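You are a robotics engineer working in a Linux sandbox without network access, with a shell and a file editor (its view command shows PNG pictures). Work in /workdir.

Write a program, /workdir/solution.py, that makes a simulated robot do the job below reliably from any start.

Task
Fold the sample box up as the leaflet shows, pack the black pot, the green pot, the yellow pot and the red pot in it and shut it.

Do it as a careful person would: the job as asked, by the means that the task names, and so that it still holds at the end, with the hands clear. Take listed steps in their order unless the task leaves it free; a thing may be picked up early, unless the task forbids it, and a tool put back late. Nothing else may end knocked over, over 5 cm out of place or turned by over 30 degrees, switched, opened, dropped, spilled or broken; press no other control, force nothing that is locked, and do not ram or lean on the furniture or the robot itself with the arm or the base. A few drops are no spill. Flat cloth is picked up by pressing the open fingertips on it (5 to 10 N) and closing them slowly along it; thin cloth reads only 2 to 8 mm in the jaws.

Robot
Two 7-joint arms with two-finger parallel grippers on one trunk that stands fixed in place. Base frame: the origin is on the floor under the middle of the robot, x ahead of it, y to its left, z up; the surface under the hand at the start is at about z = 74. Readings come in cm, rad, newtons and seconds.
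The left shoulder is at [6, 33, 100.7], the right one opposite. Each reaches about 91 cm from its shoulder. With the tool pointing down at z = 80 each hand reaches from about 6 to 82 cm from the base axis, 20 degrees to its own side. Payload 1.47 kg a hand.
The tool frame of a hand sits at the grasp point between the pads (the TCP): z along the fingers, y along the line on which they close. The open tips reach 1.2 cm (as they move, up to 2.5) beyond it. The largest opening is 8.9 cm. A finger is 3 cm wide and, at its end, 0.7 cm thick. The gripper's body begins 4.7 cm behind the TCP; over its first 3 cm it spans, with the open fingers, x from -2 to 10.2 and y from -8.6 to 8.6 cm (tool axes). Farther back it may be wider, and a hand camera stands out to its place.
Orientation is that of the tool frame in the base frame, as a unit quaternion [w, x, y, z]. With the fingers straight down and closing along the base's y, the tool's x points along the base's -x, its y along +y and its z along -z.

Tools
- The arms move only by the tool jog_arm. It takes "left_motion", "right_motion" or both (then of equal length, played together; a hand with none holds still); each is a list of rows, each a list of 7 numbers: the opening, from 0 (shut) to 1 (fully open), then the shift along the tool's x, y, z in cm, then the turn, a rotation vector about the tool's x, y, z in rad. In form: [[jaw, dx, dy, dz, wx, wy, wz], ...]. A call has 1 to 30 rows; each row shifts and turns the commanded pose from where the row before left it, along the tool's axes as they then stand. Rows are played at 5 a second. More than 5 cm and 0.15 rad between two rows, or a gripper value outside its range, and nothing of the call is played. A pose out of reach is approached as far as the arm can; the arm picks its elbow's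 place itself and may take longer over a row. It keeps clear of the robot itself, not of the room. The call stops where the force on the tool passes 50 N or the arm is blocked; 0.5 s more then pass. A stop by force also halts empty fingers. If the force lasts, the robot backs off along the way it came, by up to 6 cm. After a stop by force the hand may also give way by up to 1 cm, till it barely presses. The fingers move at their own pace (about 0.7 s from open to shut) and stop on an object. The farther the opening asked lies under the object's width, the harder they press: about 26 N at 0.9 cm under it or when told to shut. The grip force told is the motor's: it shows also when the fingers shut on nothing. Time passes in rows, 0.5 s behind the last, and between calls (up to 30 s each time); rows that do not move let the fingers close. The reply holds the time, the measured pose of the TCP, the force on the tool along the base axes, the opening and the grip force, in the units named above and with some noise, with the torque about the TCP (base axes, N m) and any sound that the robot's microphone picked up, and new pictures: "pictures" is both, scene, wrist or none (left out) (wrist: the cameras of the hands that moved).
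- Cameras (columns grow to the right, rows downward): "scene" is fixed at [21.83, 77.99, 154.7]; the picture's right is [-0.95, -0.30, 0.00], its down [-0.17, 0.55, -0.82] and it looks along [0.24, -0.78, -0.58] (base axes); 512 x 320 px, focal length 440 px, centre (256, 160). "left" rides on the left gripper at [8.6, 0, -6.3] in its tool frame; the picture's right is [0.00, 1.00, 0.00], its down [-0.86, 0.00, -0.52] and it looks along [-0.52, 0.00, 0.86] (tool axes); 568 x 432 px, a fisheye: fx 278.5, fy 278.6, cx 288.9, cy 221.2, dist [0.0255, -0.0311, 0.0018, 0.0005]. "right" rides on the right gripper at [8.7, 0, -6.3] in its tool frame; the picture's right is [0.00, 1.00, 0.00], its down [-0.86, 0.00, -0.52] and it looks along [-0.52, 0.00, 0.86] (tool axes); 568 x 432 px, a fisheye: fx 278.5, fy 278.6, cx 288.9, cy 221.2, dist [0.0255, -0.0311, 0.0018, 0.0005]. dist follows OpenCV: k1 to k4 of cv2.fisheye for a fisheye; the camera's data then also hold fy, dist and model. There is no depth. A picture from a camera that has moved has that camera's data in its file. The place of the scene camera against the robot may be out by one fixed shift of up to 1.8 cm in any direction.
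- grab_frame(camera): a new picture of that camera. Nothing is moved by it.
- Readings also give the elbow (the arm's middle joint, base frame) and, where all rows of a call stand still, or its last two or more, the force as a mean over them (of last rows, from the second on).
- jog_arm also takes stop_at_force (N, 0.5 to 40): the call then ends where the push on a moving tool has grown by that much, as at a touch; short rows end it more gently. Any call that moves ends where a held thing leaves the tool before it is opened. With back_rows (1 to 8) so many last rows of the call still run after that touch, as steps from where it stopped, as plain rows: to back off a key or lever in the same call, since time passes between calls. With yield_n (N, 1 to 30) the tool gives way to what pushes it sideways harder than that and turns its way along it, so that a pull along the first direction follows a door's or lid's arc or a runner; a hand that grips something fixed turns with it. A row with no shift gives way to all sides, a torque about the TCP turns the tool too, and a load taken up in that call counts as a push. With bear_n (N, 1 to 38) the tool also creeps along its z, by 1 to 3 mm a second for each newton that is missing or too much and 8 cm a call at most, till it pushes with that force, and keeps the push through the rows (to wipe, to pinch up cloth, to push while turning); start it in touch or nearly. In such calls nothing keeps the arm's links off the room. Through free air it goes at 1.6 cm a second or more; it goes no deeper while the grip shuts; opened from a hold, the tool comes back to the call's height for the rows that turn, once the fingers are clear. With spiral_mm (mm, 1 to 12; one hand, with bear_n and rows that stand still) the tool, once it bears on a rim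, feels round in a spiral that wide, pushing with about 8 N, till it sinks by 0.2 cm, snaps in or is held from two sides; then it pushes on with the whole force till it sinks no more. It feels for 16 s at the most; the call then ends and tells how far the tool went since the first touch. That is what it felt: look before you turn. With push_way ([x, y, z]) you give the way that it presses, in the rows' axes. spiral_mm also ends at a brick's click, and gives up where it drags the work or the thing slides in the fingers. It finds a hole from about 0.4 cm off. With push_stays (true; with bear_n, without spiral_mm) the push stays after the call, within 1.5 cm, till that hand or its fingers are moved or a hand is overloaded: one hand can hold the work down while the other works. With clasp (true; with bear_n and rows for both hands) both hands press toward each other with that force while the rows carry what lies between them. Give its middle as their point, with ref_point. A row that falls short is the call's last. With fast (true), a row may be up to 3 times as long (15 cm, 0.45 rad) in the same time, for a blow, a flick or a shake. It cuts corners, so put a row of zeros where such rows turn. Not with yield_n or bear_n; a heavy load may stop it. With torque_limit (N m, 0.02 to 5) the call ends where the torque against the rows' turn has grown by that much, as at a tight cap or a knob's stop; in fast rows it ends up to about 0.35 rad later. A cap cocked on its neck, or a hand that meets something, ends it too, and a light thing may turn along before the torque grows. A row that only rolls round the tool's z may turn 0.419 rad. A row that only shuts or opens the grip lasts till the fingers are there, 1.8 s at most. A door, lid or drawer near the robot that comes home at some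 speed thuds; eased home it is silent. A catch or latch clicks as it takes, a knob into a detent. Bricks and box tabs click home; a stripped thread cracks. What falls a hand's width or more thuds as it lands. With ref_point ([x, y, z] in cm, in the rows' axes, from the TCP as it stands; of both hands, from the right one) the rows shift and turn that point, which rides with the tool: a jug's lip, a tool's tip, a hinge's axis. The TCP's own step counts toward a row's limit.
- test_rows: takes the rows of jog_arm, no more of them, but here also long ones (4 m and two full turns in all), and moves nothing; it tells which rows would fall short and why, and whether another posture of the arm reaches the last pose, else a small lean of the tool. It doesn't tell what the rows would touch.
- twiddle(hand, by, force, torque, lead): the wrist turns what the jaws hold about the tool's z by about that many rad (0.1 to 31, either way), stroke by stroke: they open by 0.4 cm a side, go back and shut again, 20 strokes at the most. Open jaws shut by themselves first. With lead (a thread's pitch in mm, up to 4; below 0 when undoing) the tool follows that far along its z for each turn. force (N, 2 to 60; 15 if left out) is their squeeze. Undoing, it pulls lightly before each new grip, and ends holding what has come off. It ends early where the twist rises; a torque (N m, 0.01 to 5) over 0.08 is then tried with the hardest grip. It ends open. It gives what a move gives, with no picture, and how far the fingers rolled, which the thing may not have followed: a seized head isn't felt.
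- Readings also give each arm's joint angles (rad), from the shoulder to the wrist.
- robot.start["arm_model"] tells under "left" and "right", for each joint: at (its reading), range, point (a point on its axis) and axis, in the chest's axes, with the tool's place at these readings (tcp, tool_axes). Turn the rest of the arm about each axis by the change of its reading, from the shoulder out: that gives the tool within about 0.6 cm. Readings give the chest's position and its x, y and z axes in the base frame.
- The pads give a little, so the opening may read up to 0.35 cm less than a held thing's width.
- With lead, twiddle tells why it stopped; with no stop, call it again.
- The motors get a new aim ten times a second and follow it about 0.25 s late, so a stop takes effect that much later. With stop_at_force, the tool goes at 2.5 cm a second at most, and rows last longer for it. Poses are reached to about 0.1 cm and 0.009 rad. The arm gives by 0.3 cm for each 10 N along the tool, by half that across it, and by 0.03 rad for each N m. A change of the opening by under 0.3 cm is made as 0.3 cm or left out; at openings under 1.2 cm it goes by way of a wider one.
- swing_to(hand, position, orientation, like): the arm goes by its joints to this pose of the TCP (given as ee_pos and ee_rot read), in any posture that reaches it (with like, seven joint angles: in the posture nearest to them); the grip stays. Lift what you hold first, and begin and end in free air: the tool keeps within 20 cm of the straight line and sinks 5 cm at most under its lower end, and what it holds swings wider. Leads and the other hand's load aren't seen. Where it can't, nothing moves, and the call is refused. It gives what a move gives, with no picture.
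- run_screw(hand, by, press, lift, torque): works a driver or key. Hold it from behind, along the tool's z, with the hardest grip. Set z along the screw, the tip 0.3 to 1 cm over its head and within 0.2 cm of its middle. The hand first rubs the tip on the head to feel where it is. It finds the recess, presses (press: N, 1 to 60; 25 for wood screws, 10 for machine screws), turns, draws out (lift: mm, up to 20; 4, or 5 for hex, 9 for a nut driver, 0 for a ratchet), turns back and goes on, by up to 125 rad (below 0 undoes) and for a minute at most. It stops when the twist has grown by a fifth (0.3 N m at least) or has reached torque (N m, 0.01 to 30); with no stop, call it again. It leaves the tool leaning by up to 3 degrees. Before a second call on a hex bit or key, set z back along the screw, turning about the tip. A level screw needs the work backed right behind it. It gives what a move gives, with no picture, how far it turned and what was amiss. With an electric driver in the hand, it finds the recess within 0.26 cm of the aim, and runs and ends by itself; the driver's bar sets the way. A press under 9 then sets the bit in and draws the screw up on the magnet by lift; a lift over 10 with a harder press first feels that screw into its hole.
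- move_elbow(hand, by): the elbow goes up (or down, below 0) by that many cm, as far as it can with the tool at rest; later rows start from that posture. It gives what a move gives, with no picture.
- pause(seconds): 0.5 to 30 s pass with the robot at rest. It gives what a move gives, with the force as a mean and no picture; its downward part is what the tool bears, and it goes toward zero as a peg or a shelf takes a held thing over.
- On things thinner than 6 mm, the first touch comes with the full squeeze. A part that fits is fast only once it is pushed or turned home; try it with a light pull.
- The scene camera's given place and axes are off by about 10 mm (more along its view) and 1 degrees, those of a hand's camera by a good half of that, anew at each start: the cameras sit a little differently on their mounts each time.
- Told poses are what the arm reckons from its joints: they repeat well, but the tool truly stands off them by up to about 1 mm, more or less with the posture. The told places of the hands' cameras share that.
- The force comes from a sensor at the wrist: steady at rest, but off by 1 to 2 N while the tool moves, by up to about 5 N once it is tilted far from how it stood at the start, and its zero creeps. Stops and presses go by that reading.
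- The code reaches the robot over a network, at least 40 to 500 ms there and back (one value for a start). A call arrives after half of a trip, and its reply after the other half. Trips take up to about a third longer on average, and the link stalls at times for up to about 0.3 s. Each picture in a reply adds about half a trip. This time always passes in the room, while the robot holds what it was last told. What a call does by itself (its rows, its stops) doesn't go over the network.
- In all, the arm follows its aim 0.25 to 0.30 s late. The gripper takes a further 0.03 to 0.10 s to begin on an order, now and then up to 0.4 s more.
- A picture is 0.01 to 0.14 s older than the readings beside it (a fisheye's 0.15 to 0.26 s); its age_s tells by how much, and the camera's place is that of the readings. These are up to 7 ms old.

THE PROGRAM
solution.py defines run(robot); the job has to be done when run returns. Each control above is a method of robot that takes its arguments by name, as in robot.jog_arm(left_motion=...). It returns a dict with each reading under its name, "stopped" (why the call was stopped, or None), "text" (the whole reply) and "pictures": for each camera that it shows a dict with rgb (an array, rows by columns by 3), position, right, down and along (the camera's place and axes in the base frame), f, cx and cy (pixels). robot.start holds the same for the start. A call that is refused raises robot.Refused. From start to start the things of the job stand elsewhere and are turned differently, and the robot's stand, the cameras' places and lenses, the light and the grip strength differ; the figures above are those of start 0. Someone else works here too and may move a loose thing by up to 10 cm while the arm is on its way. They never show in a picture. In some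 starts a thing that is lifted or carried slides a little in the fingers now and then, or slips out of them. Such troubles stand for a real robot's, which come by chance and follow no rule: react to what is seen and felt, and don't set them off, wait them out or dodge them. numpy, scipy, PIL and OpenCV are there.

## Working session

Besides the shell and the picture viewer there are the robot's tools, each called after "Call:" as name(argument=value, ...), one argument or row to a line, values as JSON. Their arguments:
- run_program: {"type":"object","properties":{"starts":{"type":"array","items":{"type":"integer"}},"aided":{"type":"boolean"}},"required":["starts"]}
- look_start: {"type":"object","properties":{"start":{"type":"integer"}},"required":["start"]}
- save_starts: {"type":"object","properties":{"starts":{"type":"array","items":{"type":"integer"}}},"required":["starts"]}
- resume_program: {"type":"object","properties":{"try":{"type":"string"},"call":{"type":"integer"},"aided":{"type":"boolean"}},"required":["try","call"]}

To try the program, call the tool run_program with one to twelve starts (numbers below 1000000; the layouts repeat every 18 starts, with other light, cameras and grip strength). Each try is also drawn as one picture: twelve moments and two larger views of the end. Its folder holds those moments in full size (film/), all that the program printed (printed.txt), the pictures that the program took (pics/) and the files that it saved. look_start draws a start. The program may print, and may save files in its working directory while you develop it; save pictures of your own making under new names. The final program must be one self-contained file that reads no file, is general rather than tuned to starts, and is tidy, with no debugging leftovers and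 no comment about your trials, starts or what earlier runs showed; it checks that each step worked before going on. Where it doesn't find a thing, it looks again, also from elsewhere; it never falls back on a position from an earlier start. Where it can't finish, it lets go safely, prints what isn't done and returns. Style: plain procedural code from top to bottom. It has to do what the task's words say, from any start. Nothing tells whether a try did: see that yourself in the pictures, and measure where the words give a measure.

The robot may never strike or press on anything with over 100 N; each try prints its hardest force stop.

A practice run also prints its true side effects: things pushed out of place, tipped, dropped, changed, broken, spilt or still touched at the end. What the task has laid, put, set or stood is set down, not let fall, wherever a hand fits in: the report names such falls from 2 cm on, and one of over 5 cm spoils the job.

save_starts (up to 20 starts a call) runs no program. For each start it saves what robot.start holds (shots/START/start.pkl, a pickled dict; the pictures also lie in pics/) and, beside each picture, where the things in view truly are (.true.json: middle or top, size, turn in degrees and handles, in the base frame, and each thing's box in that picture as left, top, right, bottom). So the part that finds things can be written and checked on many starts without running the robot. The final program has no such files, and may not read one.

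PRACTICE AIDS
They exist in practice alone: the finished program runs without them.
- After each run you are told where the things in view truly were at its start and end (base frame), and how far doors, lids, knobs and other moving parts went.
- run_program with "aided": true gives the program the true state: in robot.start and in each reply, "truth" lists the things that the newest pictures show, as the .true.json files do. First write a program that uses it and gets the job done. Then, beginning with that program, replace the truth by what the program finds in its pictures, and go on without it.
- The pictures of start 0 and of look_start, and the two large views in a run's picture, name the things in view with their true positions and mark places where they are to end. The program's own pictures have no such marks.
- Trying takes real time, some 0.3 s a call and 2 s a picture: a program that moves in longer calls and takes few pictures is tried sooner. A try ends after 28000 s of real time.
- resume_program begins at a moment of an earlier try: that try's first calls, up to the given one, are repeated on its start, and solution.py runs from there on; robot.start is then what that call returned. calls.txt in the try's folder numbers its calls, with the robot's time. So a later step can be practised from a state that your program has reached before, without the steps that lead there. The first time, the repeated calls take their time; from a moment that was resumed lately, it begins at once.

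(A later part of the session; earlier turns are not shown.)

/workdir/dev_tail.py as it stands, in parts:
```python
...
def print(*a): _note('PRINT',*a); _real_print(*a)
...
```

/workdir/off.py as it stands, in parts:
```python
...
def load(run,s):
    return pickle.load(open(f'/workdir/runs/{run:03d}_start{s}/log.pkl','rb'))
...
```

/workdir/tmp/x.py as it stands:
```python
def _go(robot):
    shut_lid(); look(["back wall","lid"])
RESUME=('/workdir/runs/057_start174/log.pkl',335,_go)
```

```bash
cd /workdir && cat src/c_look.py src/e_pots.py src/f_run.py
```

```text
# ------------------------------------------------------------ finding things

def arm(end):
    """The hand on the lid's side (LID) or on the front wall's side (FRONT)."""
    return HANDS[0] if end * now["mirror"] > 0 else HANDS[1]


def lid_is_up():
    return now["angles"]["back wall"] > 10


def go_to_lookouts(x, lean, spread):
    """Lift both hands clear of the card and take them, apart, to where they see the box."""
    crowded = tip(arm(LID))[1] - tip(arm(FRONT))[1] < 25
    paths = {}
    for end in (LID, FRONT):
        hand = arm(end)
        high = lid_is_up() and end == LID
        rise = max(0.0, (24 if high else 11) - tip(hand)[2])
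        paths[hand] = [shifted(hand, rise * Z), shifted(hand, [0, 8 * end * crowded, rise], 0.0),
                       pose([x, 5 + (15 + spread) * end, 24 if high else 19], stance(0, lean))]
    travel(paths)
    for hand in HANDS:
        straighten(hand)


def unsettled():
    """The folds that may have sprung or been pushed since the last look."""
    angles = now["angles"]
    locked = angles["inner wall"] > 85
    return [name for name, (parent, *_) in PANELS.items()
            if parent and max(angles[name], angles[parent]) > 10
            and not (locked and (name in FRONT_PANELS or name.endswith("front ear")))]


def locate(views, doubtful=()):
    """Bring the places of box and pots and the folds up to date; tell whether the pictures bear them out."""
    before = now["place"], dict(now["angles"])
    for reach in (40, 10, 10):
        place, _ = search_box(views, now["place"][2] + np.arange(-reach, reach + 1, 5))
        if np.abs((place - now["place"]) / [0.8, 0.8, 6]).max() < 1:
            break
        now["place"] = place
    for first in range(0, len(doubtful), 2):
        pair = doubtful[first:first + 2]
        ranges = [(now["angles"][name], *range(-40 if name.endswith("ear") else 0, 101, 10)) for name in pair]
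        choose_folds(views, [dict(zip(pair, angles)) for angles in product(*ranges)])
    count, share = fit_box(views, list(dict.fromkeys([*doubtful, *unsettled()])))
    if count < 240 or share < 0.7:
        now["place"], now["angles"] = before
        return False
    now["seen"] = find_pots(views)
    now["pots"].update(now["seen"])
    return True


def look(doubtful=()):
    for x, spread, names in ((-5.5, 0, doubtful), (-3, -3, [*doubtful, *unsettled()]), (-8, 4, unsettled())):
        if attempt(go_to_lookouts, x, -10, spread) and locate(snap(*HANDS), names):
            return
    need(False, "the box was not found")


def look_for_pots():
    """Look ahead, from where the folds are seen too poorly to be judged, until all pots have been found."""
    missing, angles = set(COLOURS), dict(now["angles"])
    for x, spread in ((8, 0), (3, 10), (8, -3), (-2, 0), (8, 16)):
        if attempt(go_to_lookouts, x, -25, spread) and locate(snap(*HANDS)):
            missing -= set(now["seen"])
        now["angles"] = dict(angles)
        if not missing:
            return
    need(False, f"these pots were not found: {', '.join(missing)}")


def feel_table():
    """Take the table's height from a touch on the floor of the blank."""
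    hand = arm(FRONT)
    go_to_lookouts(-2, -10, 4)
    travel({hand: [pose([0, -4, 15], stance()), pose([0, -4, 3], stance())]})
    need(play({hand: [pose([0, -4, -3], stance())]}, step=0.25, stop_at_force=4), "the table was not felt")
    now["table"] += tip(hand)[2] - CARD
    travel({hand: [shifted(hand, 15 * Z)]})


def survey_views(x, y, z, camera, lean):
    middle = (now["place"][0], np.clip(now["place"][1], -8, 8), 0)
    travel({arm(end): [pose([x, y * end, z], stance(camera * end, lean), place=middle)] for end in (LID, FRONT)})
    return snap(*HANDS)


def survey():
    """Find the blank, the table's height and near edge, and how the cameras sit on the hands."""
    for end in (LID, FRONT):
        swing(arm(end), pose([-5, 26 * end, 30], stance(60 * end)))
    for x in (0, -6, 5, 0):
        views = survey_views(x, 20, 28, 90, 0)
        place, match = search_box(views, range(-180, 180, 5))
        if match < 0.35:
            continue
        now["mirror"] = 1 if cos(place[2]) > 0 else -1
        now["place"] = np.array([place[0], place[1], (place[2] + 90) % 180 - 90])
        views += survey_views(8, 16, 22, 0, -25)
        feel_table()
        views += survey_views(0, 16, 13, 45, 0)
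        now["mounts"] = {hand: np.zeros(6) for hand in HANDS}
        count, share = fit_box(views, calibrate=True)
        if count > 500 and share > 0.9:
            now["bare table"] = find_table(views)
            now["edge"] = MAP_X[np.argmax(now["bare table"].sum(axis=1) * CELL > 15), 0]
            now["pots"] = find_pots(views)
            return
    need(False, "the blank was not found")


# ------------------------------------------------- the pots and the work place

def outlines(names=PANELS):
    return [np.array(PANELS[name][3], np.float32) for name in names]


def gap(point, polygons):
    """The distance of a point in the box frame from the nearest of the polygons (below 0 inside)."""
    return min(-cv2.pointPolygonTest(polygon, (float(point[0]), float(point[1])), True) for polygon in polygons)


def pot_stance(bearing, lean):
    return turn(bearing * Z) @ stance(0, lean)


def at_pot(spot, height, axes, opening):
    """The aim that has the pads round the cap of a pot that stands, or hangs so high, over a spot."""
    position, axes, _ = pose([spot[0], spot[1], height + 1.85], axes, POT_WIDTH, offset=(0, 0, -1.15))
    return position, axes, opening


def choose_grip(colour, hand):
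    """The bearing and lean for a pot: fingers clear of its neighbours, camera clear of what stands behind."""
    pot = now["pots"][colour]
    others = [to_box(other) for name, other in now["pots"].items() if name != colour]
    walls = outlines(["floor", "lid"])
    lean = np.interp(pot[0] - now["edge"], [32, 37], [0, -25])
    outward = to_box(pot) - to_box(np.array(now["arm model"][hand]["point"][0]))
    best = None
    for bearing in range(-90, 91, 15):
        fingers = [to_box(pot) + turn(bearing * Z) @ [x, y, 0] for x in (-1.5, 0, 1.5) for y in (-4.3, -3, 3, 4.3)]
        room = min([np.linalg.norm(finger - other) - 2 for finger in fingers for other in others]
                   + [gap(finger, walls) for finger in fingers] + [0.7])
        cost = abs(bearing - np.degrees(np.arctan2(outward[1], outward[0])) / 2) - 200 * room
        best = min(best or (cost, bearing), (cost, bearing))
    return best[1], lean


def pick_pot(colour):
    """Look at a pot from close above and grip it; give the hand and how it stands."""
    hand = "left" if now["pots"][colour][1] > 0 else "right"
    end = LID if hand == arm(LID) else FRONT
    travel({arm(-end): [pose([-2, -24 * end + 4, 24], stance(0, -10))]})
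    for _ in range(3):
        bearing, lean = choose_grip(colour, hand)
        spot, axes = to_box(now["pots"][colour]), pot_stance(bearing, lean)
        high = max(9.0, tip(hand)[2] - 0.7)
        travel({hand: [at_pot(spot, high, axes, 6.0), at_pot(spot, 9, axes, 6.0)]})
        seen = find_pots(snap(hand))
        need(colour in seen, f"the {colour} pot was not where it had been")
        now["pots"].update(seen)
        if np.linalg.norm(to_box(seen[colour]) - spot) < 0.8:
            break
    spot = to_box(now["pots"][colour])
    move({hand: [at_pot(spot, 3, axes, 6.0)]}, step=2, dwell=1)
    move({hand: [at_pot(spot, 0, axes, 6.0)]}, step=0.5, dwell=1, stop_at_force=6)
    move({hand: [shifted(hand, opening=2.9)]}, dwell=3)
    need(3.4 < reading(hand, "grip_width") < 4.4, f"the {colour} pot was not caught")
    now["holding"] = hand
    return hand, spot, bearing, lean


def carry(hand, path):
    move({hand: path}, step=2.5, dwell=1)
    need(reading(hand, "grip_width") > 3.4, "the pot slipped out of the fingers")


def set_down(hand):
    """Lower the held pot until it stands, and let it go."""
    idle = force(hand)[2]
    play({hand: [shifted(hand, (1.3 - tip(hand)[2]) * Z)]}, step=0.4, dwell=2, stop_at_force=5)
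    for _ in range(30):
        if force(hand)[2] - idle < 2 and tip(hand)[2] > 0:
            play({hand: [shifted(hand, -0.2 * Z)]}, dwell=2)
    play({hand: [shifted(hand, opening=4.9)]}, dwell=3)
    now["holding"] = None
    play({hand: [shifted(hand, 8 * Z)]}, step=2)


def packed(pot):
    x, y, _ = to_box(pot)
    return abs(x) < 6.2 and abs(y) < 6.2


def pack_pot(colour):
    """Carry a pot low over the table, clear of the lid, and over the far side into a free corner."""
    inside = [to_box(pot) for pot in now["pots"].values() if packed(pot)]
    slot = max(SLOTS, key=lambda slot: min([np.linalg.norm(slot - pot) for pot in inside] + [5]))
    hand, spot, bearing, lean = pick_pot(colour)
    taken, axes = pot_stance(bearing, lean), pot_stance(0, lean)
    lane = max(spot[0], 17)
    carry(hand, [at_pot(spot, 3.2, taken, 2.9), at_pot([lane, spot[1]], 3.2, taken, 2.9),
                 at_pot([lane, slot[1]], 3.2, axes, 2.9), at_pot([14, slot[1]], 6.2, axes, 2.9)])
    carry(hand, [at_pot(slot, 6.2, axes, 2.9), at_pot(slot, 5.5, axes, 2.9)])
    set_down(hand)


def pack_pots():
    for _ in range(3 * len(COLOURS)):
        look_for_pots()
        left = [colour for colour in COLOURS if not packed(now["pots"][colour])]
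        if not left:
            return
        attempt(pack_pot, left[0])
    need(False, "not all pots are in the box")


def standing_sides():
    return [side for side, name in SIDES.items() if now["angles"][f"{name} side"] > 70]


def room_needed(goal):
    """The places that the blank passes on its way to a goal, each with the outlines that must stay free."""
    room = [(place, outlines()) for place in np.linspace(now["place"], goal, 6)[1:]] + [(goal, SIDE_LANES + END_LANES)]
    return room if standing_sides() else room + [(now["place"], SIDE_LANES)]


def in_the_way(goal):
    margin = 2.3 if goal is now["place"] else 3.0
    return [colour for colour, pot in now["pots"].items()
            if not packed(pot) and min(gap(to_box(pot, place), shapes) for place, shapes in room_needed(goal)) < margin]


def put_aside(colour, goal):
    """Stand a pot on the nearest bare spot where it is in nobody's way."""
    bare = cv2.erode(now["bare table"], disc(3.0))
    spots = np.array([(now["edge"] + x, y, now["table"]) for x in range(8, 38) for y in range(-42, 43)])
    spots = spots[value_at(bare, spots) > 0]
    for spot in spots[np.argsort(np.linalg.norm(spots - now["pots"][colour], axis=1))]:
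        if (all(np.linalg.norm(spot - pot) > 7.5 for name, pot in now["pots"].items() if name != colour)
                and min(gap(to_box(spot, place), shapes) for place, shapes in room_needed(goal)) > 4):
            hand, start, bearing, lean = pick_pot(colour)
            carry(hand, [at_pot(point, 3.2, pot_stance(bearing, lean), 2.9) for point in (start, to_box(spot))])
            return set_down(hand)
    need(False, f"there is no room for the {colour} pot")


def slide_box(goal):
    """Take the box by a standing side and slide it over the table."""
    hand, side, park = arm(FRONT), standing_sides()[0], np.array([-2, 26, 24])
    grip = np.array([side * (8.15 + 3.5 * cos(now["angles"][f"{SIDES[side]} side"])), 0, 2.5])
    travel({arm(LID): [pose(park, stance(0, -10))]})
    come_down({hand: pose(grip, stance(90), 3.5)})
    move({hand: [pose(grip, stance(90))]}, dwell=3)
    need(reading(hand, "grip_width") > 0.1, "the side was not caught")
    places = np.linspace(now["place"], goal, 9)
    move({hand: [pose(grip + 0.1 * Z, stance(90), place=place) for place in places],
          arm(LID): [pose(park, stance(0, -10), place=place) for place in places]}, step=1.2, dwell=2)
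    now["pots"] = {colour: to_base(to_box(pot), goal) if packed(pot) else pot for colour, pot in now["pots"].items()}
    now["place"] = np.array(goal)
    move({hand: [shifted(hand, opening=3.5)]}, dwell=3)


def best_distance():
    """How far from the robot the box is best worked on: clear of the table's edge and of the robot's body."""
    return max(now["edge"] + 14.3, NEAREST_BOX)


def well_placed():
    x, y, yaw = now["place"]
    within = best_distance() - 1 < x < min(best_distance() + 3, now["edge"] + 21)
    return within and -13 < y * now["mirror"] < 1 and abs(yaw) < 7


def make_room():
    """Clear the pots out of the way and, once a side stands, bring the box to where both hands reach all of it."""
    goals = [(best_distance() + x, y * now["mirror"], 0.0) for x in (0, 1) for y in (-6, -4, -8, -2, -10)]
    for _ in range(12):
        look_for_pots()
        goal = min([now["place"]] * bool(well_placed()) + goals, key=lambda goal: len(in_the_way(goal)))
        if in_the_way(goal):
            attempt(put_aside, in_the_way(goal)[0], goal)
        elif goal is now["place"] or not standing_sides():
            return
        else:
            attempt(slide_box, goal)
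    need(False, "the box could not be brought within reach")


# -------------------------------------------------------------------- the job

def let_go():
    """Free the hands of what they hold and lift them, the one that pins the card last."""
    for hand in HANDS:
        take_stock(hand)
    if now["holding"] and reading(now["holding"], "grip_width") > 3.4:
        set_down(now["holding"])
    now["holding"] = None
    for hand in sorted(HANDS, key=lambda hand: force(hand)[2]):
        if reading(hand, "grip_width") > 0.1:
            play({hand: [shifted(hand, opening=6.5)]}, dwell=3)
        play({hand: [shifted(hand, max(0.0, 11 - tip(hand)[2]) * Z)]}, step=2)


def attempt(step, *arguments):
    """Try a step once; tell whether it ran to its end."""
    try:
        step(*arguments)
        return True
    except (RuntimeError, now["robot"].Refused) as trouble:
        print(f"{step.__name__}: {trouble}")
        let_go()
        return False


def work(goals, step, *arguments):
    """Repeat a step until the pictures show the folds named in goals at about these angles."""
    for tries in range(5):
        if not well_placed() or in_the_way(now["place"]):
            make_room()
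        ran = attempt(step, *arguments)
        look(list(goals))
        if (ran or tries) and all(now["angles"][name] >= angle - 1.5 * tries for name, angle in goals.items()):
            return
    need(False, f"could not fold the {', '.join(goals)}")


def find_blank():
    need(attempt(survey) or attempt(survey), "the blank was not found")
    look()


def fold_walls():
    for side in (-1, 1) if now["place"][0] > NEAREST_BOX + 3 else (1, -1):
        work({f"{SIDES[side]} side": 84.5}, fold_side, side)
    for end in (LID, FRONT):
        work({f"{name} {ENDS[end]} ear": 75 for name in SIDES.values()}, fold_ears, end)
    work({"front wall": 85, "inner wall": 85}, fold_front)


def fold_lid():
    for side, name in SIDES.items():
        work({f"{name} wing": 89}, fold_wing, side)
    work({"flap": 52}, fold_flap)
    work({"back wall": 20}, raise_lid)


def shut_box():
    look(["back wall", "lid"])
    work({"back wall": 84, "lid": 84}, shut_lid)


def run(robot):
    now.update(robot=robot, reply=robot.start, clicks=0, holding=None, table=74.0, mirror=1,
               place=np.array([45.0, 0.0, 0.0]), angles=dict.fromkeys(PANELS, 0.0),
               mounts={hand: np.zeros(6) for hand in HANDS})
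    now["arm model"] = robot.start["arm_model"]
    now["aim"] = {hand: (*tool_pose(hand), 0.0) for hand in HANDS}
    stages = [find_blank, fold_walls, fold_lid, pack_pots, shut_box]
    for done, stage in enumerate(stages):
        try:
            stage()
        except Exception as trouble:
            print(f"Gave up: {trouble}")
            print("Not done:", ", ".join(left.__name__.replace("_", " ") for left in stages[done:]))
            with suppress(robot.Refused):
                let_go()
            return
    print("The box is folded, packed and shut.")
```

```bash
cd /workdir && cat t21.py | head -60; python t21.py 71 2>&1 | tail -20; ls; ls runs 2>/dev/null | tail -5
```

```text
# hand-hand clearance along the rows
import pickle,glob,sys,numpy as np,collections
from scipy.spatial.transform import Rotation as Ro
def P(r,h):
    w,x,y,z=r[h+'_ee_rot']; return np.array(r[h+'_ee_pos'],float),Ro.from_quat([x,y,z,w]).as_matrix()
S=[((0,0,1.5),1.3),((0,0,-1.5),1.8),((0,2.5,-5),2.5),((0,-2.5,-5),2.5),((0,0,-9),4.2),((0,0,-13),4.2),((0,0,-17),4.2),((0,0,-22),4.2),((4.5,0,-7),3),((8.6,0,-7.5),2.8)]
C=np.array([s[0] for s in S],float);Rr=np.array([s[1] for s in S])
def balls(p,A,el):
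    c=C@A.T+p; w=p-A[:,2]*24.7; u=el-w; u-=A[:,2]*(u@A[:,2]); w=w+7.6*u/np.linalg.norm(u)
    f=np.array([w+(el-w)*t for t in np.linspace(0,1,8)])
    return np.vstack([c,f]),np.concatenate([Rr,np.full(8,4.0)])
res=collections.defaultdict(list)
for run in sys.argv[1:]:
  for d in sorted(glob.glob(f'runs/{int(run):03d}_start*')):
    L=[l for l in pickle.load(open(d+'/log.pkl','rb')) if l['name']!='grab_frame']
    for a,b in zip(L,L[1:]):
        if b['name']!='jog_arm': continue
        st={h:P(a['r'],h) for h in ('left','right')}
        n=max(len(b['kw'].get(h+'_motion',[])) for h in st)
        best=99
        for i in range(n):
            B=[]
            for h in st:
                rows=b['kw'].get(h+'_motion')
                p,A=st[h]
                if rows: r=np.array(rows[i]); p=p+A@r[1:4]; A=A@Ro.from_rotvec(r[4:]).as_matrix(); st[h]=(p,A)
                el=np.array(a['r'][h+'_elbow'])*(1-(i+1)/n)+np.array(b['r'][h+'_elbow'])*(i+1)/n
                B.append(balls(p,A,el))
            D=np.linalg.norm(B[0][0][:,None]-B[1][0][None],axis=2)-B[0][1][:,None]-B[1][1][None]
            if D.min()<best: best=D.min(); w=np.unravel_index(D.argmin(),D.shape)
        res[b['tag']].append((round(best,1),d[5:],b['n'],int(w[0]),int(w[1])))
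for k,v in sorted(res.items(),key=lambda kv:min(kv[1])):
    v.sort()
    if v[0][0]<7: print(f'{k:45s}',len(v),'median',v[len(v)//2][0],[tuple(map(str,x)) for x in v[:3]].__repr__().replace("'",""))
fold_front.lock_front.move                    60 median 5.1 [(2.1, 071_start76, 165, 7, 12), (2.2, 071_start76, 180, 7, 12), (2.3, 071_start58, 169, 7, 12)]
shut_lid.tuck_flap.move                       36 median 3.9 [(2.7, 071_start58, 352, 4, 4), (2.7, 071_start67, 361, 4, 4), (2.7, 071_start73, 412, 4, 4)]
hold_down.come_down.travel                    181 median 10.2 [(3.2, 071_start87, 23, 9, 5), (3.3, 071_start89, 101, 5, 9), (3.4, 071_start36, 75, 5, 9)]
lock_front.press.move                         98 median 5.0 [(3.7, 071_start76, 176, 7, 12), (3.8, 071_start76, 167, 7, 12), (3.9, 071_start58, 171, 7, 12)]
attempt.fold_ears.move                        144 median 5.4 [(4.1, 071_start79, 123, 3, 3), (4.2, 071_start79, 103, 2, 2), (4.2, 071_start85, 130, 3, 3)]
fold_front.lock_front.squeeze                 46 median 5.1 [(4.2, 071_start76, 169, 7, 12), (4.3, 071_start58, 174, 7, 12), (4.4, 071_start58, 175, 7, 12)]
fold_panel.lift_edge.move                     180 median 7.7 [(4.6, 071_start36, 53, 7, 13), (4.6, 071_start72, 53, 7, 13), (4.7, 071_start36, 52, 7, 13)]
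hold_down.come_down.move                      110 median 8.0 [(4.8, 071_start36, 42, 7, 13), (4.8, 071_start72, 42, 7, 13), (5.0, 071_start79, 182, 9, 4)]
lift_edge.feel_edge.move                      320 median 8.2 [(4.9, 071_start36, 187, 2, 9), (4.9, 071_start58, 195, 9, 3), (4.9, 071_start72, 191, 2, 9)]
hold_down.press.move                          279 median 9.0 [(5.0, 071_start36, 44, 7, 12), (5.0, 071_start36, 185, 4, 9), (5.0, 071_start36, 186, 4, 9)]
fold_inward.fold_panel.move                   98 median 6.2 [(5.1, 071_start67, 237, 9, 4), (5.1, 071_start73, 289, 4, 9), (5.1, 071_start87, 210, 4, 9)]
fold_flap.fold_panel.move                     24 median 6.4 [(5.2, 071_start72, 245, 2, 4), (5.2, 071_start79, 234, 4, 3), (5.2, 071_start83, 250, 4, 3)]
fold_front.pinch_front.squeeze                17 median 6.7 [(5.4, 071_start73, 227, 2, 3), (5.5, 071_start73, 226, 2, 3), (5.7, 071_start73, 228, 2, 3)]
fold_front.roll_front.squeeze                 74 median 8.4 [(5.4, 071_start87, 151, 2, 3), (5.5, 071_start36, 158, 2, 3), (5.5, 071_start73, 224, 2, 3)]
fold_panel.push_up.move                       61 median 7.1 [(5.7, 071_start36, 195, 2, 9), (5.7, 071_start76, 199, 9, 3), (5.7, 071_start83, 207, 9, 3)]
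fold_ears.square_side.move                    48 median 7.9 [(5.7, 071_start79, 107, 2, 4), (5.8, 071_start76, 111, 2, 4), (5.8, 071_start79, 127, 4, 3)]
fold_front.raise_front.move                   36 median 7.0 [(6.1, 071_start36, 148, 4, 4), (6.1, 071_start67, 169, 4, 4), (6.1, 071_start72, 150, 4, 4)]
attempt.go_to_lookouts.travel                 292 median 16.0 [(6.3, 071_start79, 197, 9, 3), (6.4, 071_start58, 207, 9, 3), (6.4, 071_start76, 203, 9, 3)]
work.attempt.let_go                           3 median 6.6 [(6.5, 071_start73, 207, 2, 3), (6.6, 071_start73, 205, 2, 3), (6.8, 071_start73, 206, 2, 3)]
attempt.raise_lid.move                        96 median 19.2 [(6.7, 071_start72, 259, 7, 3), (6.8, 071_start58, 262, 2, 7), (6.8, 071_start72, 260, 7, 3)]
build.sh
cam.py
clear.py
cn.py
ctx.sh
dev_tail.py
ed.py
fin.py
fr.py
fr.sh
fr2.py
kin.py
lay.py
lib0.py
lib1.py
mont.py
mv.py
off.py
ov.py
pics
pr.sh
res.sh
runs
shots
solution.py
src
src_v1
src_v2
src_v3
src_v4
src_v5
start0
t1.py
t10.py
t11.py
t12.py
t13.py
t14.py
t15.py
t16.py
t17.py
t18.py
t19.py
t2.py
t20.py
t21.py
t3.py
t4.py
t5.py
t6.py
t7.py
t8.py
t9.py
tmp
071_start83
071_start85
071_start87
071_start89
071_start93
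```

```bash
cd /workdir && cat pr.sh ctx.sh res.sh build.sh; cat dev_tail.py
```

```text
#!/bin/bash
# pr.sh run start [from] [to]
d=runs/$(printf %03d $1)_start$2
awk -v a=${3:-0} -v b=${4:-99999} '{if ($1 ~ /^[0-9]+$/) n=$1; if (n>=a && n<=b) print}' $d/out.txt | sed -E 's/ q=\[[^]]*\]//g; s/, /,/g; s/## stops so far[^#]*//; s/ w=0.0( |$)/ /g; s/ t=[0-9.]*//' | grep -E "${G:-.}" | cut -c1-${W:-230}
#!/bin/bash
# ctx.sh RUN START pattern before after
f=runs/$(printf %03d $1)_start$2/out.txt
n=$(grep -n "$3" $f | head -1 | cut -d: -f1); sed -n "$((n-${4:-8})),$((n+${5:-2}))p" $f | sed -E 's/ q=\[[^]]*\]//g; s/, /,/g; s/ t=[0-9.]*//; s/ w=0.0( |$)/ /g' | cut -c1-${W:-230}
#!/bin/bash
# res.sh RUN START CALL 'python statements'
cat > /workdir/tmp/x.py <<F
def _go(robot):
$(echo "$4" | sed 's/^/    /')
RESUME=('/workdir/runs/$(printf %03d $1)_start$2/log.pkl',$3,_go)
F
cd /workdir; ./build.sh tmp/x.py
#!/bin/bash
# build.sh [extra file]
cd /workdir; cat src/*.py $1 dev_tail.py > solution.py; python -m pyflakes solution.py 2>/dev/null | head; python -c "import ast;ast.parse(open('solution.py').read())"
# ======================= development wrapper (not part of the final program)
import sys as _sys, pickle as _pk, copy as _cp, time as _tm, traceback as _tb
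_LOG=[]; _OUT=[]; _real_print=print
_AB={'right side':'sR','left side':'sL','right front ear':'eRF','left front ear':'eLF','right back ear':'eRB','left back ear':'eLB','front wall':'fw','wall top':'wt','inner wall':'iw','back wall':'bw','lid':'lid','lid flap':'flap','right lid wing':'wR','left lid wing':'wL'}
def _note(*a): _OUT.append(' '.join(str(x) for x in a))
def print(*a): _note('PRINT',*a); _real_print(*a)
def _tag():
    f=_sys._getframe(2); names=[]
    while f and f.f_code.co_name not in ('run','_run'):
        if f.f_code.co_name not in ('play','<listcomp>','call','do_job') and not f.f_code.co_name.startswith('_'): names.append(f.f_code.co_name)
        f=f.f_back
    return '.'.join(names[::-1][-3:])
def _truth(r):
    T=r.get('truth') or []; H={t['name'][11:]:t['now'] for t in T if 'now' in t}
    s=' '.join(f'{a}={H[n]:.0f}' for n,a in _AB.items() if n in H and abs(H[n])>.7)
    for t in T:
        if t['name']=='sample box': s+=f" box={t['centre'][:2]},{t['yaw']}"
    return s
def _snapshot(): return _cp.deepcopy({k:v for k,v in now.items() if k not in ('robot','reply')})
class _Robot:
    def __init__(s,r): s.r=r; s.start=r.start; s.Refused=r.Refused; s.n=0
    def __getattr__(s,name):
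        def call(**kw):
            tag=_tag(); s.n+=1
            try: r=getattr(s.r,name)(**kw)
            except s.r.Refused as e: _note(s.n,tag,'REFUSED',e); raise
            _LOG.append(dict(n=s.n,tag=tag,name=name,kw=kw,r=dict(r),now=_snapshot()))
            if name=='grab_frame':
                if r.get('truth'): _note(s.n,tag,'TRUE',_truth(r))
                return r
            old=now['reply']; now['reply']=r; t=f"{s.n} t={r['clock']} {tag}"
            for h in HANDS:
                if h+'_motion' in kw or kw.get('hand')==h:
                    t+=f" | {h[0]} tip={np.round(tip(h),2).tolist()} e={np.round(tool_pose(h)[0]-now['aim'][h][0],1).tolist()} F={np.round(force(h),1).tolist()} w={r[h+'_grip_width']} q={np.round(r[h+'_joint angles'],1).tolist()}"
            if r['stopped']: t+=' STOP '+str(r['stopped'])[:110]
            for l in r['text'].split('\n'):
                if not l.startswith(('left_','right_','chest','clock','stopped in','stops so far')) and 'joints allow' not in l: t+=' ## '+l
            _note(t); now['reply']=old
            return r
        return call
_fit_box=fit_box
def fit_box(*a,**k):
    t=_tm.time(); q=_fit_box(*a,**k)
    _note('   FIT',np.round(now['place'],2).tolist(),q[0],round(q[1],2),' '.join(f"{''.join(w[0] for w in n.split()) if ' ' in n else n}={v:.0f}" for n,v in now['angles'].items() if abs(v)>1.5),f'{_tm.time()-t:.1f}s', {h:np.round(m,2).tolist() for h,m in now['mounts'].items()} if k.get('calibrate') else '')
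    return q
_run=run
def run(robot):
    rb=_Robot(robot)
    try:
        if 'RESUME' in globals():
            L=_pk.load(open(RESUME[0],'rb')); e=[l for l in L if l['n']==RESUME[1]][0]
            now.update(e['now']); now.update(robot=rb,reply=[l for l in L if l['n']<=RESUME[1] and l['name']!='grab_frame'][-1]['r']); rb.n=RESUME[1]
            RESUME[2](rb)
        else: _run(rb)
    finally:
        _pk.dump(_LOG,open('log.pkl','wb')); open('out.txt','w').write('\n'.join(_OUT))
```

```bash
cd /workdir && W=330 ./pr.sh 71 73 183 234; python - <<'E'
import pickle,numpy as np
L=pickle.load(open('runs/071_start73/log.pkl','rb'))
for l in L:
    if 184<=l['n']<=207 and l['name']!='grab_frame':
        r=l['r']; print(l['n'],l['tag'],r['left_force'],r['left_ee_pos'],r['left_elbow'],'|',r['right_force'],r['right_ee_pos'],r['right_elbow'])
        if l['n'] in (202,203,204): print(r['text']); print({k:np.round(v,2).tolist() for k,v in l['kw'].items() if 'motion' in k})
E
```

```text
183 raise_front.come_down.move | r tip=[-0.03,-19.12,2.27] e=[-0.0,-0.0,0.1] F=[0.7,-0.3,0.0] 
184 lift_edge.feel_edge.move | r tip=[-0.07,-19.2,0.26] e=[0.0,-0.0,0.2] F=[0.9,-0.1,4.2] 
185 lift_edge.feel_edge.move | r tip=[0.02,-21.4,0.15] e=[0.0,0.0,0.0] F=[0.6,-0.4,-0.1] 
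186 lift_edge.feel_edge.move | r tip=[-0.06,-20.71,0.15] e=[-0.1,-0.6,0.1] F=[0.7,-10.6,-0.3] 
187 lift_edge.feel_edge.move | r tip=[0.01,-20.75,-0.01] e=[0.0,-0.1,0.1] F=[0.1,-3.5,2.6] 
188 raise_front.lift_edge.move | r tip=[-0.01,-20.5,0.0] e=[-0.1,-1.0,0.0] F=[0.3,-18.1,1.7] 
189 raise_front.lift_edge.move | r tip=[0.02,-18.74,3.94] e=[0.0,-0.6,0.3] F=[-1.0,-11.9,8.4] 
190 raise_front.lift_edge.move | r tip=[0.04,-21.24,3.52] e=[0.0,-0.0,0.0] F=[0.8,-0.5,-0.3] 
191 fold_front.raise_front.move | r tip=[0.01,-21.18,0.73] e=[0.0,-0.1,0.0] F=[0.6,-0.5,-0.1] 
192 fold_front.raise_front.move | r tip=[-0.08,-6.95,5.86] e=[-0.0,-0.1,0.4] F=[0.5,-2.3,8.0] 
193 fold_front.raise_front.move | r tip=[0.0,-16.53,8.04] e=[0.0,-0.0,0.0] F=[0.6,-0.7,-0.4] 
194 fold_front.roll_front.travel | r tip=[4.05,-18.13,17.18] e=[0.1,-0.0,-0.0] F=[1.0,-0.3,-0.1] w=7.51
195 roll_front.straighten.swing | r tip=[3.98,-18.11,17.23] e=[-0.0,-0.0,0.0] F=[1.0,-0.1,-0.2] w=7.51
196 roll_front.come_down.travel | r tip=[3.99,-18.07,10.03] e=[-0.0,0.0,-0.0] F=[1.1,-0.2,-0.4] w=7.51
197 roll_front.come_down.move | r tip=[3.93,-18.0,5.16] e=[-0.1,0.1,-0.0] F=[0.8,-0.5,0.0] w=7.51
198 fold_front.roll_front.squeeze | r tip=[3.98,-10.05,5.74] e=[-0.0,0.1,-0.0] F=[0.8,-1.5,1.3] w=7.44
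199 fold_front.roll_front.squeeze | r tip=[3.96,-7.05,4.83] e=[-0.0,0.1,0.0] F=[0.8,-0.6,2.7] w=4.44
200 fold_front.roll_front.squeeze | r tip=[4.01,-6.87,3.26] e=[0.0,0.1,0.0] F=[0.9,-0.3,2.2] w=4.14
201 fold_front.roll_front.squeeze | r tip=[4.0,-6.92,1.95] e=[-0.0,0.1,0.0] F=[-0.5,1.9,2.5] w=3.81
202 fold_front.roll_front.squeeze | r tip=[3.99,-7.19,1.16] e=[-0.0,0.3,0.1] F=[1.1,0.7,-0.3] w=2.81 STOP stopped in row 5 (right hand): the held thing left the tool; the commanded pose is now the measured one
203 fold_front.roll_front.squeeze | l tip=[-0.19,2.9,0.8] e=[0.4,-0.2,1.5] F=[-3.9,5.4,29.3] | r tip=[4.01,-7.31,1.11] e=[0.0,0.2,0.0] F=[1.6,4.1,-0.5] w=2.81
204 fold_front.pinch_front.squeeze | r tip=[3.93,-7.93,1.14] e=[-0.1,0.4,-0.2] F=[-0.2,-3.2,2.5] w=1.7 STOP stopped in row 3 (left hand): the force on the tool passed its limit at 50 N (the readings are from after the 
PRINT fold_front: a move was stopped (stopped in row 3 (left hand): the force on the tool passed its limit at 50 N (the readings are from after the stop); the commanded pose is now the measured one)
205 work.attempt.let_go | r tip=[4.12,-7.93,1.64] e=[0.1,0.0,-0.0] F=[0.5,0.5,0.3] w=6.55
206 work.attempt.let_go | r tip=[4.04,-7.85,10.91] e=[-0.0,0.1,-0.1] F=[0.7,-0.9,-0.3] w=6.51
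207 work.attempt.let_go | l tip=[-0.17,2.89,10.89] e=[0.1,0.0,-0.1] F=[0.1,0.6,0.1] 
208 attempt.go_to_lookouts.travel | l tip=[-5.42,19.96,18.89] e=[0.1,-0.0,-0.1] F=[0.1,-0.5,0.1] | r tip=[-5.49,-9.93,18.93] e=[0.0,0.0,-0.1] F=[0.1,-0.8,-0.3] 
209 work.look.snap TRUE sL=85 eRF=89 eLF=89 eLB=91 fw=52 wt=20 iw=73 box=[39.5,-6.1],-1.0
210 work.look.snap TRUE sL=85 eRF=89 eLF=89 eLB=91 fw=52 wt=20 iw=73 box=[39.5,-6.1],-1.0
   FIT [39.49,-6.16,-0.82] 525 0.96 fw=51 wt=27 iw=67 ns=85 nfe=93 nbe=91 fs=87 ffe=92 fbe=94 1.2s 
211 hold_down.come_down.travel | l tip=[0.09,2.57,9.13] e=[0.1,-0.0,-0.1] F=[0.2,0.7,0.1] 
212 hold_down.come_down.move | l tip=[0.05,2.53,1.92] e=[0.0,-0.1,-0.1] F=[0.4,0.5,0.1] 
213 hold_down.press.move | l tip=[-0.11,2.71,0.81] e=[0.3,-0.2,0.9] F=[-3.7,2.8,19.8] 
214 hold_down.press.move | l tip=[-0.11,2.71,0.8] e=[0.5,-0.4,1.4] F=[-1.8,1.2,25.3] 
215 hold_down.press.move | l tip=[-0.11,2.72,0.8] e=[0.6,-0.4,1.6] F=[-2.5,0.4,28.7] 
216 fold_front.roll_front.travel | r tip=[4.02,-17.99,17.1] e=[0.0,0.1,-0.1] F=[0.7,-0.4,0.1] w=7.47
217 roll_front.straighten.swing | r tip=[3.97,-18.11,17.18] e=[-0.0,-0.0,-0.0] F=[0.5,-0.1,0.1] w=7.47
218 roll_front.come_down.travel | r tip=[3.94,-18.1,10.05] e=[-0.1,-0.0,0.0] F=[0.9,-0.4,0.0] w=7.47
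219 roll_front.come_down.move | r tip=[3.96,-18.03,5.22] e=[-0.0,0.1,0.0] F=[0.8,-0.4,0.3] w=7.47
220 fold_front.roll_front.squeeze | r tip=[3.94,-10.08,5.78] e=[-0.1,0.0,0.0] F=[1.0,-0.6,0.2] w=7.47
221 fold_front.roll_front.squeeze | r tip=[4.01,-7.74,5.11] e=[-0.0,-0.5,0.3] F=[-6.1,-14.3,12.3] w=5.37
222 fold_front.roll_front.squeeze | r tip=[4.03,-7.34,3.41] e=[0.0,-0.3,0.1] F=[-1.2,-9.7,4.5] w=4.88
223 fold_front.roll_front.squeeze | r tip=[4.05,-6.8,2.49] e=[0.0,0.2,0.5] F=[-1.9,-0.9,12.5] w=4.59
224 fold_front.roll_front.squeeze | r tip=[4.07,-6.7,1.83] e=[0.0,0.8,0.6] F=[1.0,9.5,10.5] w=4.22
225 fold_front.pinch_front.squeeze | r tip=[3.92,-7.28,1.55] e=[-0.1,1.1,0.1] F=[2.9,17.2,-5.5] w=4.03
226 fold_front.pinch_front.squeeze | r tip=[3.92,-7.34,1.45] e=[-0.1,1.1,-0.0] F=[2.6,-0.6,-1.3] w=3.85
227 fold_front.pinch_front.squeeze | r tip=[3.74,-7.84,1.03] e=[-0.3,0.6,-0.4] F=[2.0,12.6,-12.8] w=3.26
228 fold_front.pinch_front.squeeze | r tip=[3.73,-8.07,0.86] e=[-0.3,0.4,-0.5] F=[1.1,-4.6,0.1] w=2.55
229 fold_front.pinch_front.squeeze | r tip=[4.02,-8.68,1.09] e=[0.0,-0.3,-0.3] F=[3.1,-4.4,-8.1] w=0.96
230 fold_front.lock_front.move | l tip=[-5.48,-8.34,7.15] e=[0.1,-0.0,-0.0] F=[0.3,0.3,0.3] 
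231 fold_front.lock_front.move | l tip=[-5.48,-8.38,6.27] e=[0.1,-0.1,-0.0] F=[0.1,0.1,0.3] 
232 lock_front.press.move | l tip=[-5.56,-8.42,5.75] e=[0.2,-0.5,1.2] F=[-2.0,1.0,19.3] 
233 lock_front.press.move | l tip=[-5.56,-8.44,5.74] e=[0.3,-0.7,1.7] F=[-1.4,1.6,25.7] 
234 fold_front.lock_front.squeeze | r tip=[3.93,-8.34,1.22] e=[-0.1,0.1,-0.2] F=[1.0,0.3,0.9] w=1.26
184 lift_edge.feel_edge.move [-1.5, 1.4, 25.5] [39.22, -2.47, 77.08] [19.0, 26.2, 126.6] | [0.9, -0.1, 4.2] [39.39, -25.24, 76.7] [5.68, -11.28, 121.0]
185 lift_edge.feel_edge.move [-1.6, 1.5, 25.3] [39.22, -2.47, 77.08] [19.0, 26.2, 126.6] | [0.6, -0.4, -0.1] [39.48, -27.44, 76.59] [6.9, -11.62, 121.3]
186 lift_edge.feel_edge.move [-1.8, 1.8, 25.6] [39.22, -2.47, 77.08] [19.0, 26.2, 126.6] | [0.7, -10.6, -0.3] [39.4, -26.72, 76.59] [6.4, -11.28, 121.11]
187 lift_edge.feel_edge.move [-1.8, 1.5, 25.2] [39.22, -2.47, 77.08] [19.0, 26.2, 126.6] | [0.1, -3.5, 2.6] [39.47, -26.79, 76.43] [6.58, -11.2, 120.91]
188 raise_front.lift_edge.move [-2.2, 4.3, 26.5] [39.22, -2.33, 77.08] [18.9, 26.21, 126.71] | [0.3, -18.1, 1.7] [39.45, -26.5, 76.44] [6.21, -10.89, 120.7]
189 raise_front.lift_edge.move [-2.2, 5.1, 26.7] [39.23, -2.28, 77.08] [18.9, 26.21, 126.71] | [-1.0, -11.9, 8.4] [39.48, -24.76, 80.38] [3.11, -11.6, 121.22]
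190 raise_front.lift_edge.move [-2.4, 5.1, 27.0] [39.23, -2.28, 77.08] [18.9, 26.21, 126.71] | [0.8, -0.5, -0.3] [39.5, -27.29, 79.96] [4.6, -12.1, 121.81]
191 fold_front.raise_front.move [-2.2, 5.0, 27.0] [39.23, -2.28, 77.08] [18.9, 26.21, 126.71] | [0.6, -0.5, -0.1] [39.47, -27.22, 77.17] [6.38, -11.61, 121.38]
192 fold_front.raise_front.move [-1.8, 4.8, 26.6] [39.24, -2.29, 77.08] [18.9, 26.21, 126.71] | [0.5, -2.3, 8.0] [39.36, -12.98, 82.3] [-0.7, -11.2, 119.79]
193 fold_front.raise_front.move [-2.2, 4.7, 26.3] [39.24, -2.29, 77.08] [18.9, 26.21, 126.71] | [0.6, -0.7, -0.4] [39.46, -22.58, 84.48] [0.39, -12.28, 121.3]
194 fold_front.roll_front.travel [-2.0, 4.4, 26.4] [39.24, -2.3, 77.08] [18.9, 26.21, 126.71] | [1.0, -0.3, -0.1] [43.96, -25.0, 92.61] [11.3, -33.39, 130.0]
195 roll_front.straighten.swing [-1.9, 4.8, 26.9] [39.25, -2.3, 77.08] [18.9, 26.21, 126.71] | [1.0, -0.1, -0.2] [43.89, -24.98, 92.66] [11.51, -51.6, 123.2]
196 roll_front.come_down.travel [-1.7, 4.3, 26.3] [39.25, -2.31, 77.08] [18.9, 26.21, 126.71] | [1.1, -0.2, -0.4] [43.89, -24.94, 85.46] [14.09, -52.02, 122.19]
197 roll_front.come_down.move [-1.7, 4.2, 26.1] [39.25, -2.31, 77.08] [18.9, 26.21, 126.71] | [0.8, -0.5, 0.0] [43.84, -24.87, 80.59] [16.39, -52.61, 120.49]
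198 fold_front.roll_front.squeeze [-1.8, 4.0, 26.2] [39.25, -2.32, 77.08] [18.9, 26.21, 126.71] | [0.8, -1.5, 1.3] [43.88, -16.93, 81.19] [19.7, -50.09, 120.89]
199 fold_front.roll_front.squeeze [-1.7, 4.0, 26.2] [39.26, -2.32, 77.08] [18.9, 26.21, 126.71] | [0.8, -0.6, 2.7] [44.02, -14.24, 80.79] [21.31, -49.3, 120.39]
200 fold_front.roll_front.squeeze [-2.1, 4.7, 26.5] [39.26, -2.33, 77.08] [18.9, 26.21, 126.71] | [0.9, -0.3, 2.2] [44.08, -13.75, 79.41] [22.49, -45.5, 122.01]
201 fold_front.roll_front.squeeze [-2.0, 4.4, 26.4] [39.26, -2.33, 77.08] [18.9, 26.21, 126.71] | [-0.5, 1.9, 2.5] [44.07, -13.13, 78.28] [23.89, -39.21, 123.7]
202 fold_front.roll_front.squeeze [-0.4, 1.2, 3.1] [39.22, -2.26, 77.14] [18.77, 26.19, 126.7] | [1.1, 0.7, -0.3] [44.09, -13.23, 77.57] [24.5, -38.1, 123.39]
clock: 500.7
left_ee_pos: [39.22, -2.26, 77.14]
left_ee_rot: [0.126, 0.692, 0.701, -0.119]
left_force: [-0.4, 1.2, 3.1]
left_mean force: [-1.91, 4.4, 26.55]
left_moment: [0.05, 0.09, -0.03]
left_grip_width: 0.0
left_gripper_force: 19.6
left_joint angles: [0.325, 0.342, 0.459, 2.388, 0.459, 0.22, 1.887]
left_elbow: [18.77, 26.19, 126.7]
right_ee_pos: [44.09, -13.23, 77.57]
right_ee_rot: [-0.001, 0.991, 0.0, -0.131]
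right_force: [1.1, 0.7, -0.3]
right_mean force: [1.15, 4.98, 2.24]
right_moment: [0.09, 0.15, -0.03]
right_grip_width: 2.81
right_gripper_force: 2.0
right_joint angles: [-0.492, 0.586, 0.96, 2.149, -0.449, 0.937, 0.761]
right_elbow: [24.5, -38.1, 123.39]
right joints allow a turn about the tool's z of: [2.618, -4.189]
chest position: [-0.0, 0.01, 100.69]
chest axes: [[1.0, 0.0, 0.0], [0.0, 1.0, -0.0001], [0.0, 0.0001, 1.0]]
stopped in row 5 (right hand): the held thing left the tool; the commanded pose is now the measured one
{'right_motion': [[0.4, 0.09, -0.05, 0.33, -0.07, 0.0, 0.02], [0.35, 0.06, 0.19, 0.2, 0.0, 0.0, 0.0], [0.31, 0.05, 0.2, 0.17, 0.0, 0.0, 0.0], [0.31, 0.0, 0.0, 0.0, 0.0, 0.0, 0.0], [0.31, 0.0, 0.0, 0.0, 0.0, 0.0, 0.0]]}
203 fold_front.roll_front.squeeze [-3.9, 5.4, 29.3] [39.22, -2.3, 77.09] [18.9, 26.31, 126.7] | [1.6, 4.1, -0.5] [44.1, -13.36, 77.52] [24.51, -38.2, 123.41]
clock: 502.2
left_ee_pos: [39.22, -2.3, 77.09]
left_ee_rot: [0.129, 0.695, 0.697, -0.119]
left_force: [-3.9, 5.4, 29.3]
left_mean force: [-4.34, 5.58, 29.42]
left_moment: [0.29, 0.17, 0.01]
left_grip_width: 0.0
left_gripper_force: 19.7
left_joint angles: [0.318, 0.347, 0.468, 2.388, 0.466, 0.213, 1.869]
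left_elbow: [18.9, 26.31, 126.7]
right_ee_pos: [44.1, -13.36, 77.52]
right_ee_rot: [-0.003, 0.992, 0.001, -0.13]
right_force: [1.6, 4.1, -0.5]
right_mean force: [1.64, 4.09, -0.61]
right_moment: [0.14, 0.12, -0.02]
right_grip_width: 2.81
right_gripper_force: 2.0
right_joint angles: [-0.497, 0.586, 0.96, 2.152, -0.45, 0.932, 0.756]
right_elbow: [24.51, -38.2, 123.41]
left joints allow a turn about the tool's z of: [6.109, -1.571]
right joints allow a turn about the tool's z of: [2.618, -4.189]
chest position: [-0.04, 0.03, 100.69]
chest axes: [[1.0, 0.0, 0.0005], [0.0, 1.0, -0.0002], [-0.0005, 0.0002, 1.0]]
{'left_motion': [[0.0, 0.33, -0.23, 0.68, 0.01, -0.0, 0.01], [0.0, 0.33, -0.23, 0.68, 0.01, -0.0, 0.01], [0.0, 0.0, 0.0, 0.0, 0.0, 0.0, 0.0], [0.0, 0.0, 0.0, 0.0, 0.0, 0.0, 0.0]], 'right_motion': [[0.31, 0.01, 0.17, 0.03, -0.0, 0.0, -0.0], [0.31, 0.01, 0.17, 0.03, -0.0, 0.0, -0.0], [0.31, 0.0, 0.0, 0.0, 0.0, 0.0, 0.0], [0.31, 0.0, 0.0, 0.0, 0.0, 0.0, 0.0]]}
204 fold_front.pinch_front.squeeze [-0.4, 1.1, 2.6] [39.18, -2.32, 77.14] [18.8, 26.29, 126.71] | [-0.2, -3.2, 2.5] [44.04, -13.99, 77.57] [24.2, -38.29, 123.69]
clock: 503.5
left_ee_pos: [39.18, -2.32, 77.14]
left_ee_rot: [0.129, 0.696, 0.696, -0.119]
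left_force: [-0.4, 1.1, 2.6]
left_moment: [0.02, 0.04, -0.02]
left_grip_width: 0.0
left_gripper_force: 19.6
left_joint angles: [0.318, 0.344, 0.468, 2.389, 0.468, 0.215, 1.868]
left_elbow: [18.8, 26.29, 126.71]
right_ee_pos: [44.04, -13.99, 77.57]
right_ee_rot: [-0.004, 0.991, 0.003, -0.131]
right_force: [-0.2, -3.2, 2.5]
right_moment: [-0.08, 0.13, -0.04]
right_grip_width: 1.7
right_gripper_force: 7.4
right_joint angles: [-0.515, 0.574, 0.963, 2.166, -0.443, 0.93, 0.737]
right_elbow: [24.2, -38.29, 123.69]
right joints allow a turn about the tool's z of: [2.618, -4.189]
chest position: [-0.01, 0.01, 100.69]
chest axes: [[1.0, 0.0, 0.0001], [0.0, 1.0, 0.0], [-0.0001, 0.0, 1.0]]
stops so far: 1, the hardest at 50 N
stopped in row 3 (left hand): the force on the tool passed its limit at 50 N (the readings are from after the stop); the commanded pose is now the measured one
{'right_motion': [[0.27, 0.02, 0.87, 0.09, 0.0, 0.0, 0.0], [0.21, -0.03, 0.0, -0.1, 0.0, 0.0, 0.0], [0.16, -0.03, 0.0, -0.1, 0.0, 0.0, 0.0], [0.03, -0.05, 0.0, -0.19, 0.0, 0.0, 0.0], [0.03, 0.0, 0.0, 0.0, 0.0, 0.0, 0.0], [0.03, 0.0, 0.0, 0.0, 0.0, 0.0, 0.0], [0.03, 0.0, 0.0, 0.0, 0.0, 0.0, 0.0]]}
205 work.attempt.let_go [-0.4, 0.5, 1.9] [39.19, -2.32, 77.14] [18.8, 26.29, 126.71] | [0.5, 0.5, 0.3] [44.09, -13.97, 77.55] [24.21, -38.29, 123.6]
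206 work.attempt.let_go [0.3, 1.1, 2.0] [39.22, -2.3, 77.14] [18.8, 26.29, 126.71] | [0.7, -0.9, -0.3] [44.0, -13.91, 86.83] [18.72, -37.3, 127.3]
207 work.attempt.let_go [0.1, 0.6, 0.1] [39.24, -2.3, 87.18] [11.4, 28.9, 129.7] | [0.8, -0.5, -0.1] [44.01, -13.88, 86.85] [18.72, -37.3, 127.3]
```

```bash
cd /workdir && for f in runs/06[3-9]_start*/out.txt runs/07*_start*/out.txt; do grep -H "STOP.*passed its limit" $f | sed -E 's/ q=\[[^]]*\]//g; s/, /,/g' | cut -c1-200; done; echo; grep -c "held thing left" runs/07[01]_start*/out.txt | tr '\n' ' '; echo; grep -h "held thing left" runs/069*/out.txt runs/07[01]_start*/out.txt | awk '{print $3}' | sort | uniq -c
```

```text
runs/065_start96/out.txt:27 t=59.2 move | r tip=[-14.53,-0.05,0.35] e=[-0.9,-0.2,-1.0] F=[-0.9,0.4,1.3] w=0.0 STOP stopped in row 6 (left hand): the force on the tool passed its limit at 50 N (the rea
runs/069_start53/out.txt:146 t=410.5 lift_edge.feel_edge.move | l tip=[-0.09,-19.24,0.3] e=[0.1,0.0,0.3] F=[-0.2,0.1,0.2] w=0.0 STOP stopped in row 4 (left hand): the force on the tool passed its limi
runs/070_start36/out.txt:9 t=18.7 survey.feel_table.travel | l tip=[-0.35,-3.6,15.14] e=[-0.3,-0.5,12.1] F=[-1.0,-0.3,2.6] w=0.0 STOP stopped in row 9 (right hand): the force on the tool passed its li
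runs/070_start58/out.txt:202 t=547.0 fold_panel.lift_edge.move | l tip=[-11.54,23.06,3.36] e=[-0.5,0.1,0.3] F=[-2.9,1.8,0.1] w=0.0 STOP stopped in row 28 (left hand): the force on the tool passed its 
runs/071_start73/out.txt:204 t=503.5 fold_front.pinch_front.squeeze | r tip=[3.93,-7.93,1.14] e=[-0.1,0.4,-0.2] F=[-0.2,-3.2,2.5] w=1.7 STOP stopped in row 3 (left hand): the force on the tool passed 

runs/070_start36/out.txt:0 runs/070_start41/out.txt:0 runs/070_start42/out.txt:0 runs/070_start43/out.txt:1 runs/070_start45/out.txt:1 runs/070_start48/out.txt:0 runs/070_start52/out.txt:1 runs/070_start53/out.txt:1 runs/070_start57/out.txt:0 runs/070_start58/out.txt:1 runs/070_start62/out.txt:0 runs/070_start67/out.txt:0 runs/071_start36/out.txt:1 runs/071_start58/out.txt:1 runs/071_start67/out.txt:1 runs/071_start72/out.txt:1 runs/071_start73/out.txt:1 runs/071_start76/out.txt:1 runs/071_start79/out.txt:0 runs/071_start83/out.txt:1 runs/071_start85/out.txt:0 runs/071_start87/out.txt:1 runs/071_start89/out.txt:0 runs/071_start93/out.txt:1 
      1 a
     23 fold_front.roll_front.squeeze
      1 roll_front.squeeze.move
```

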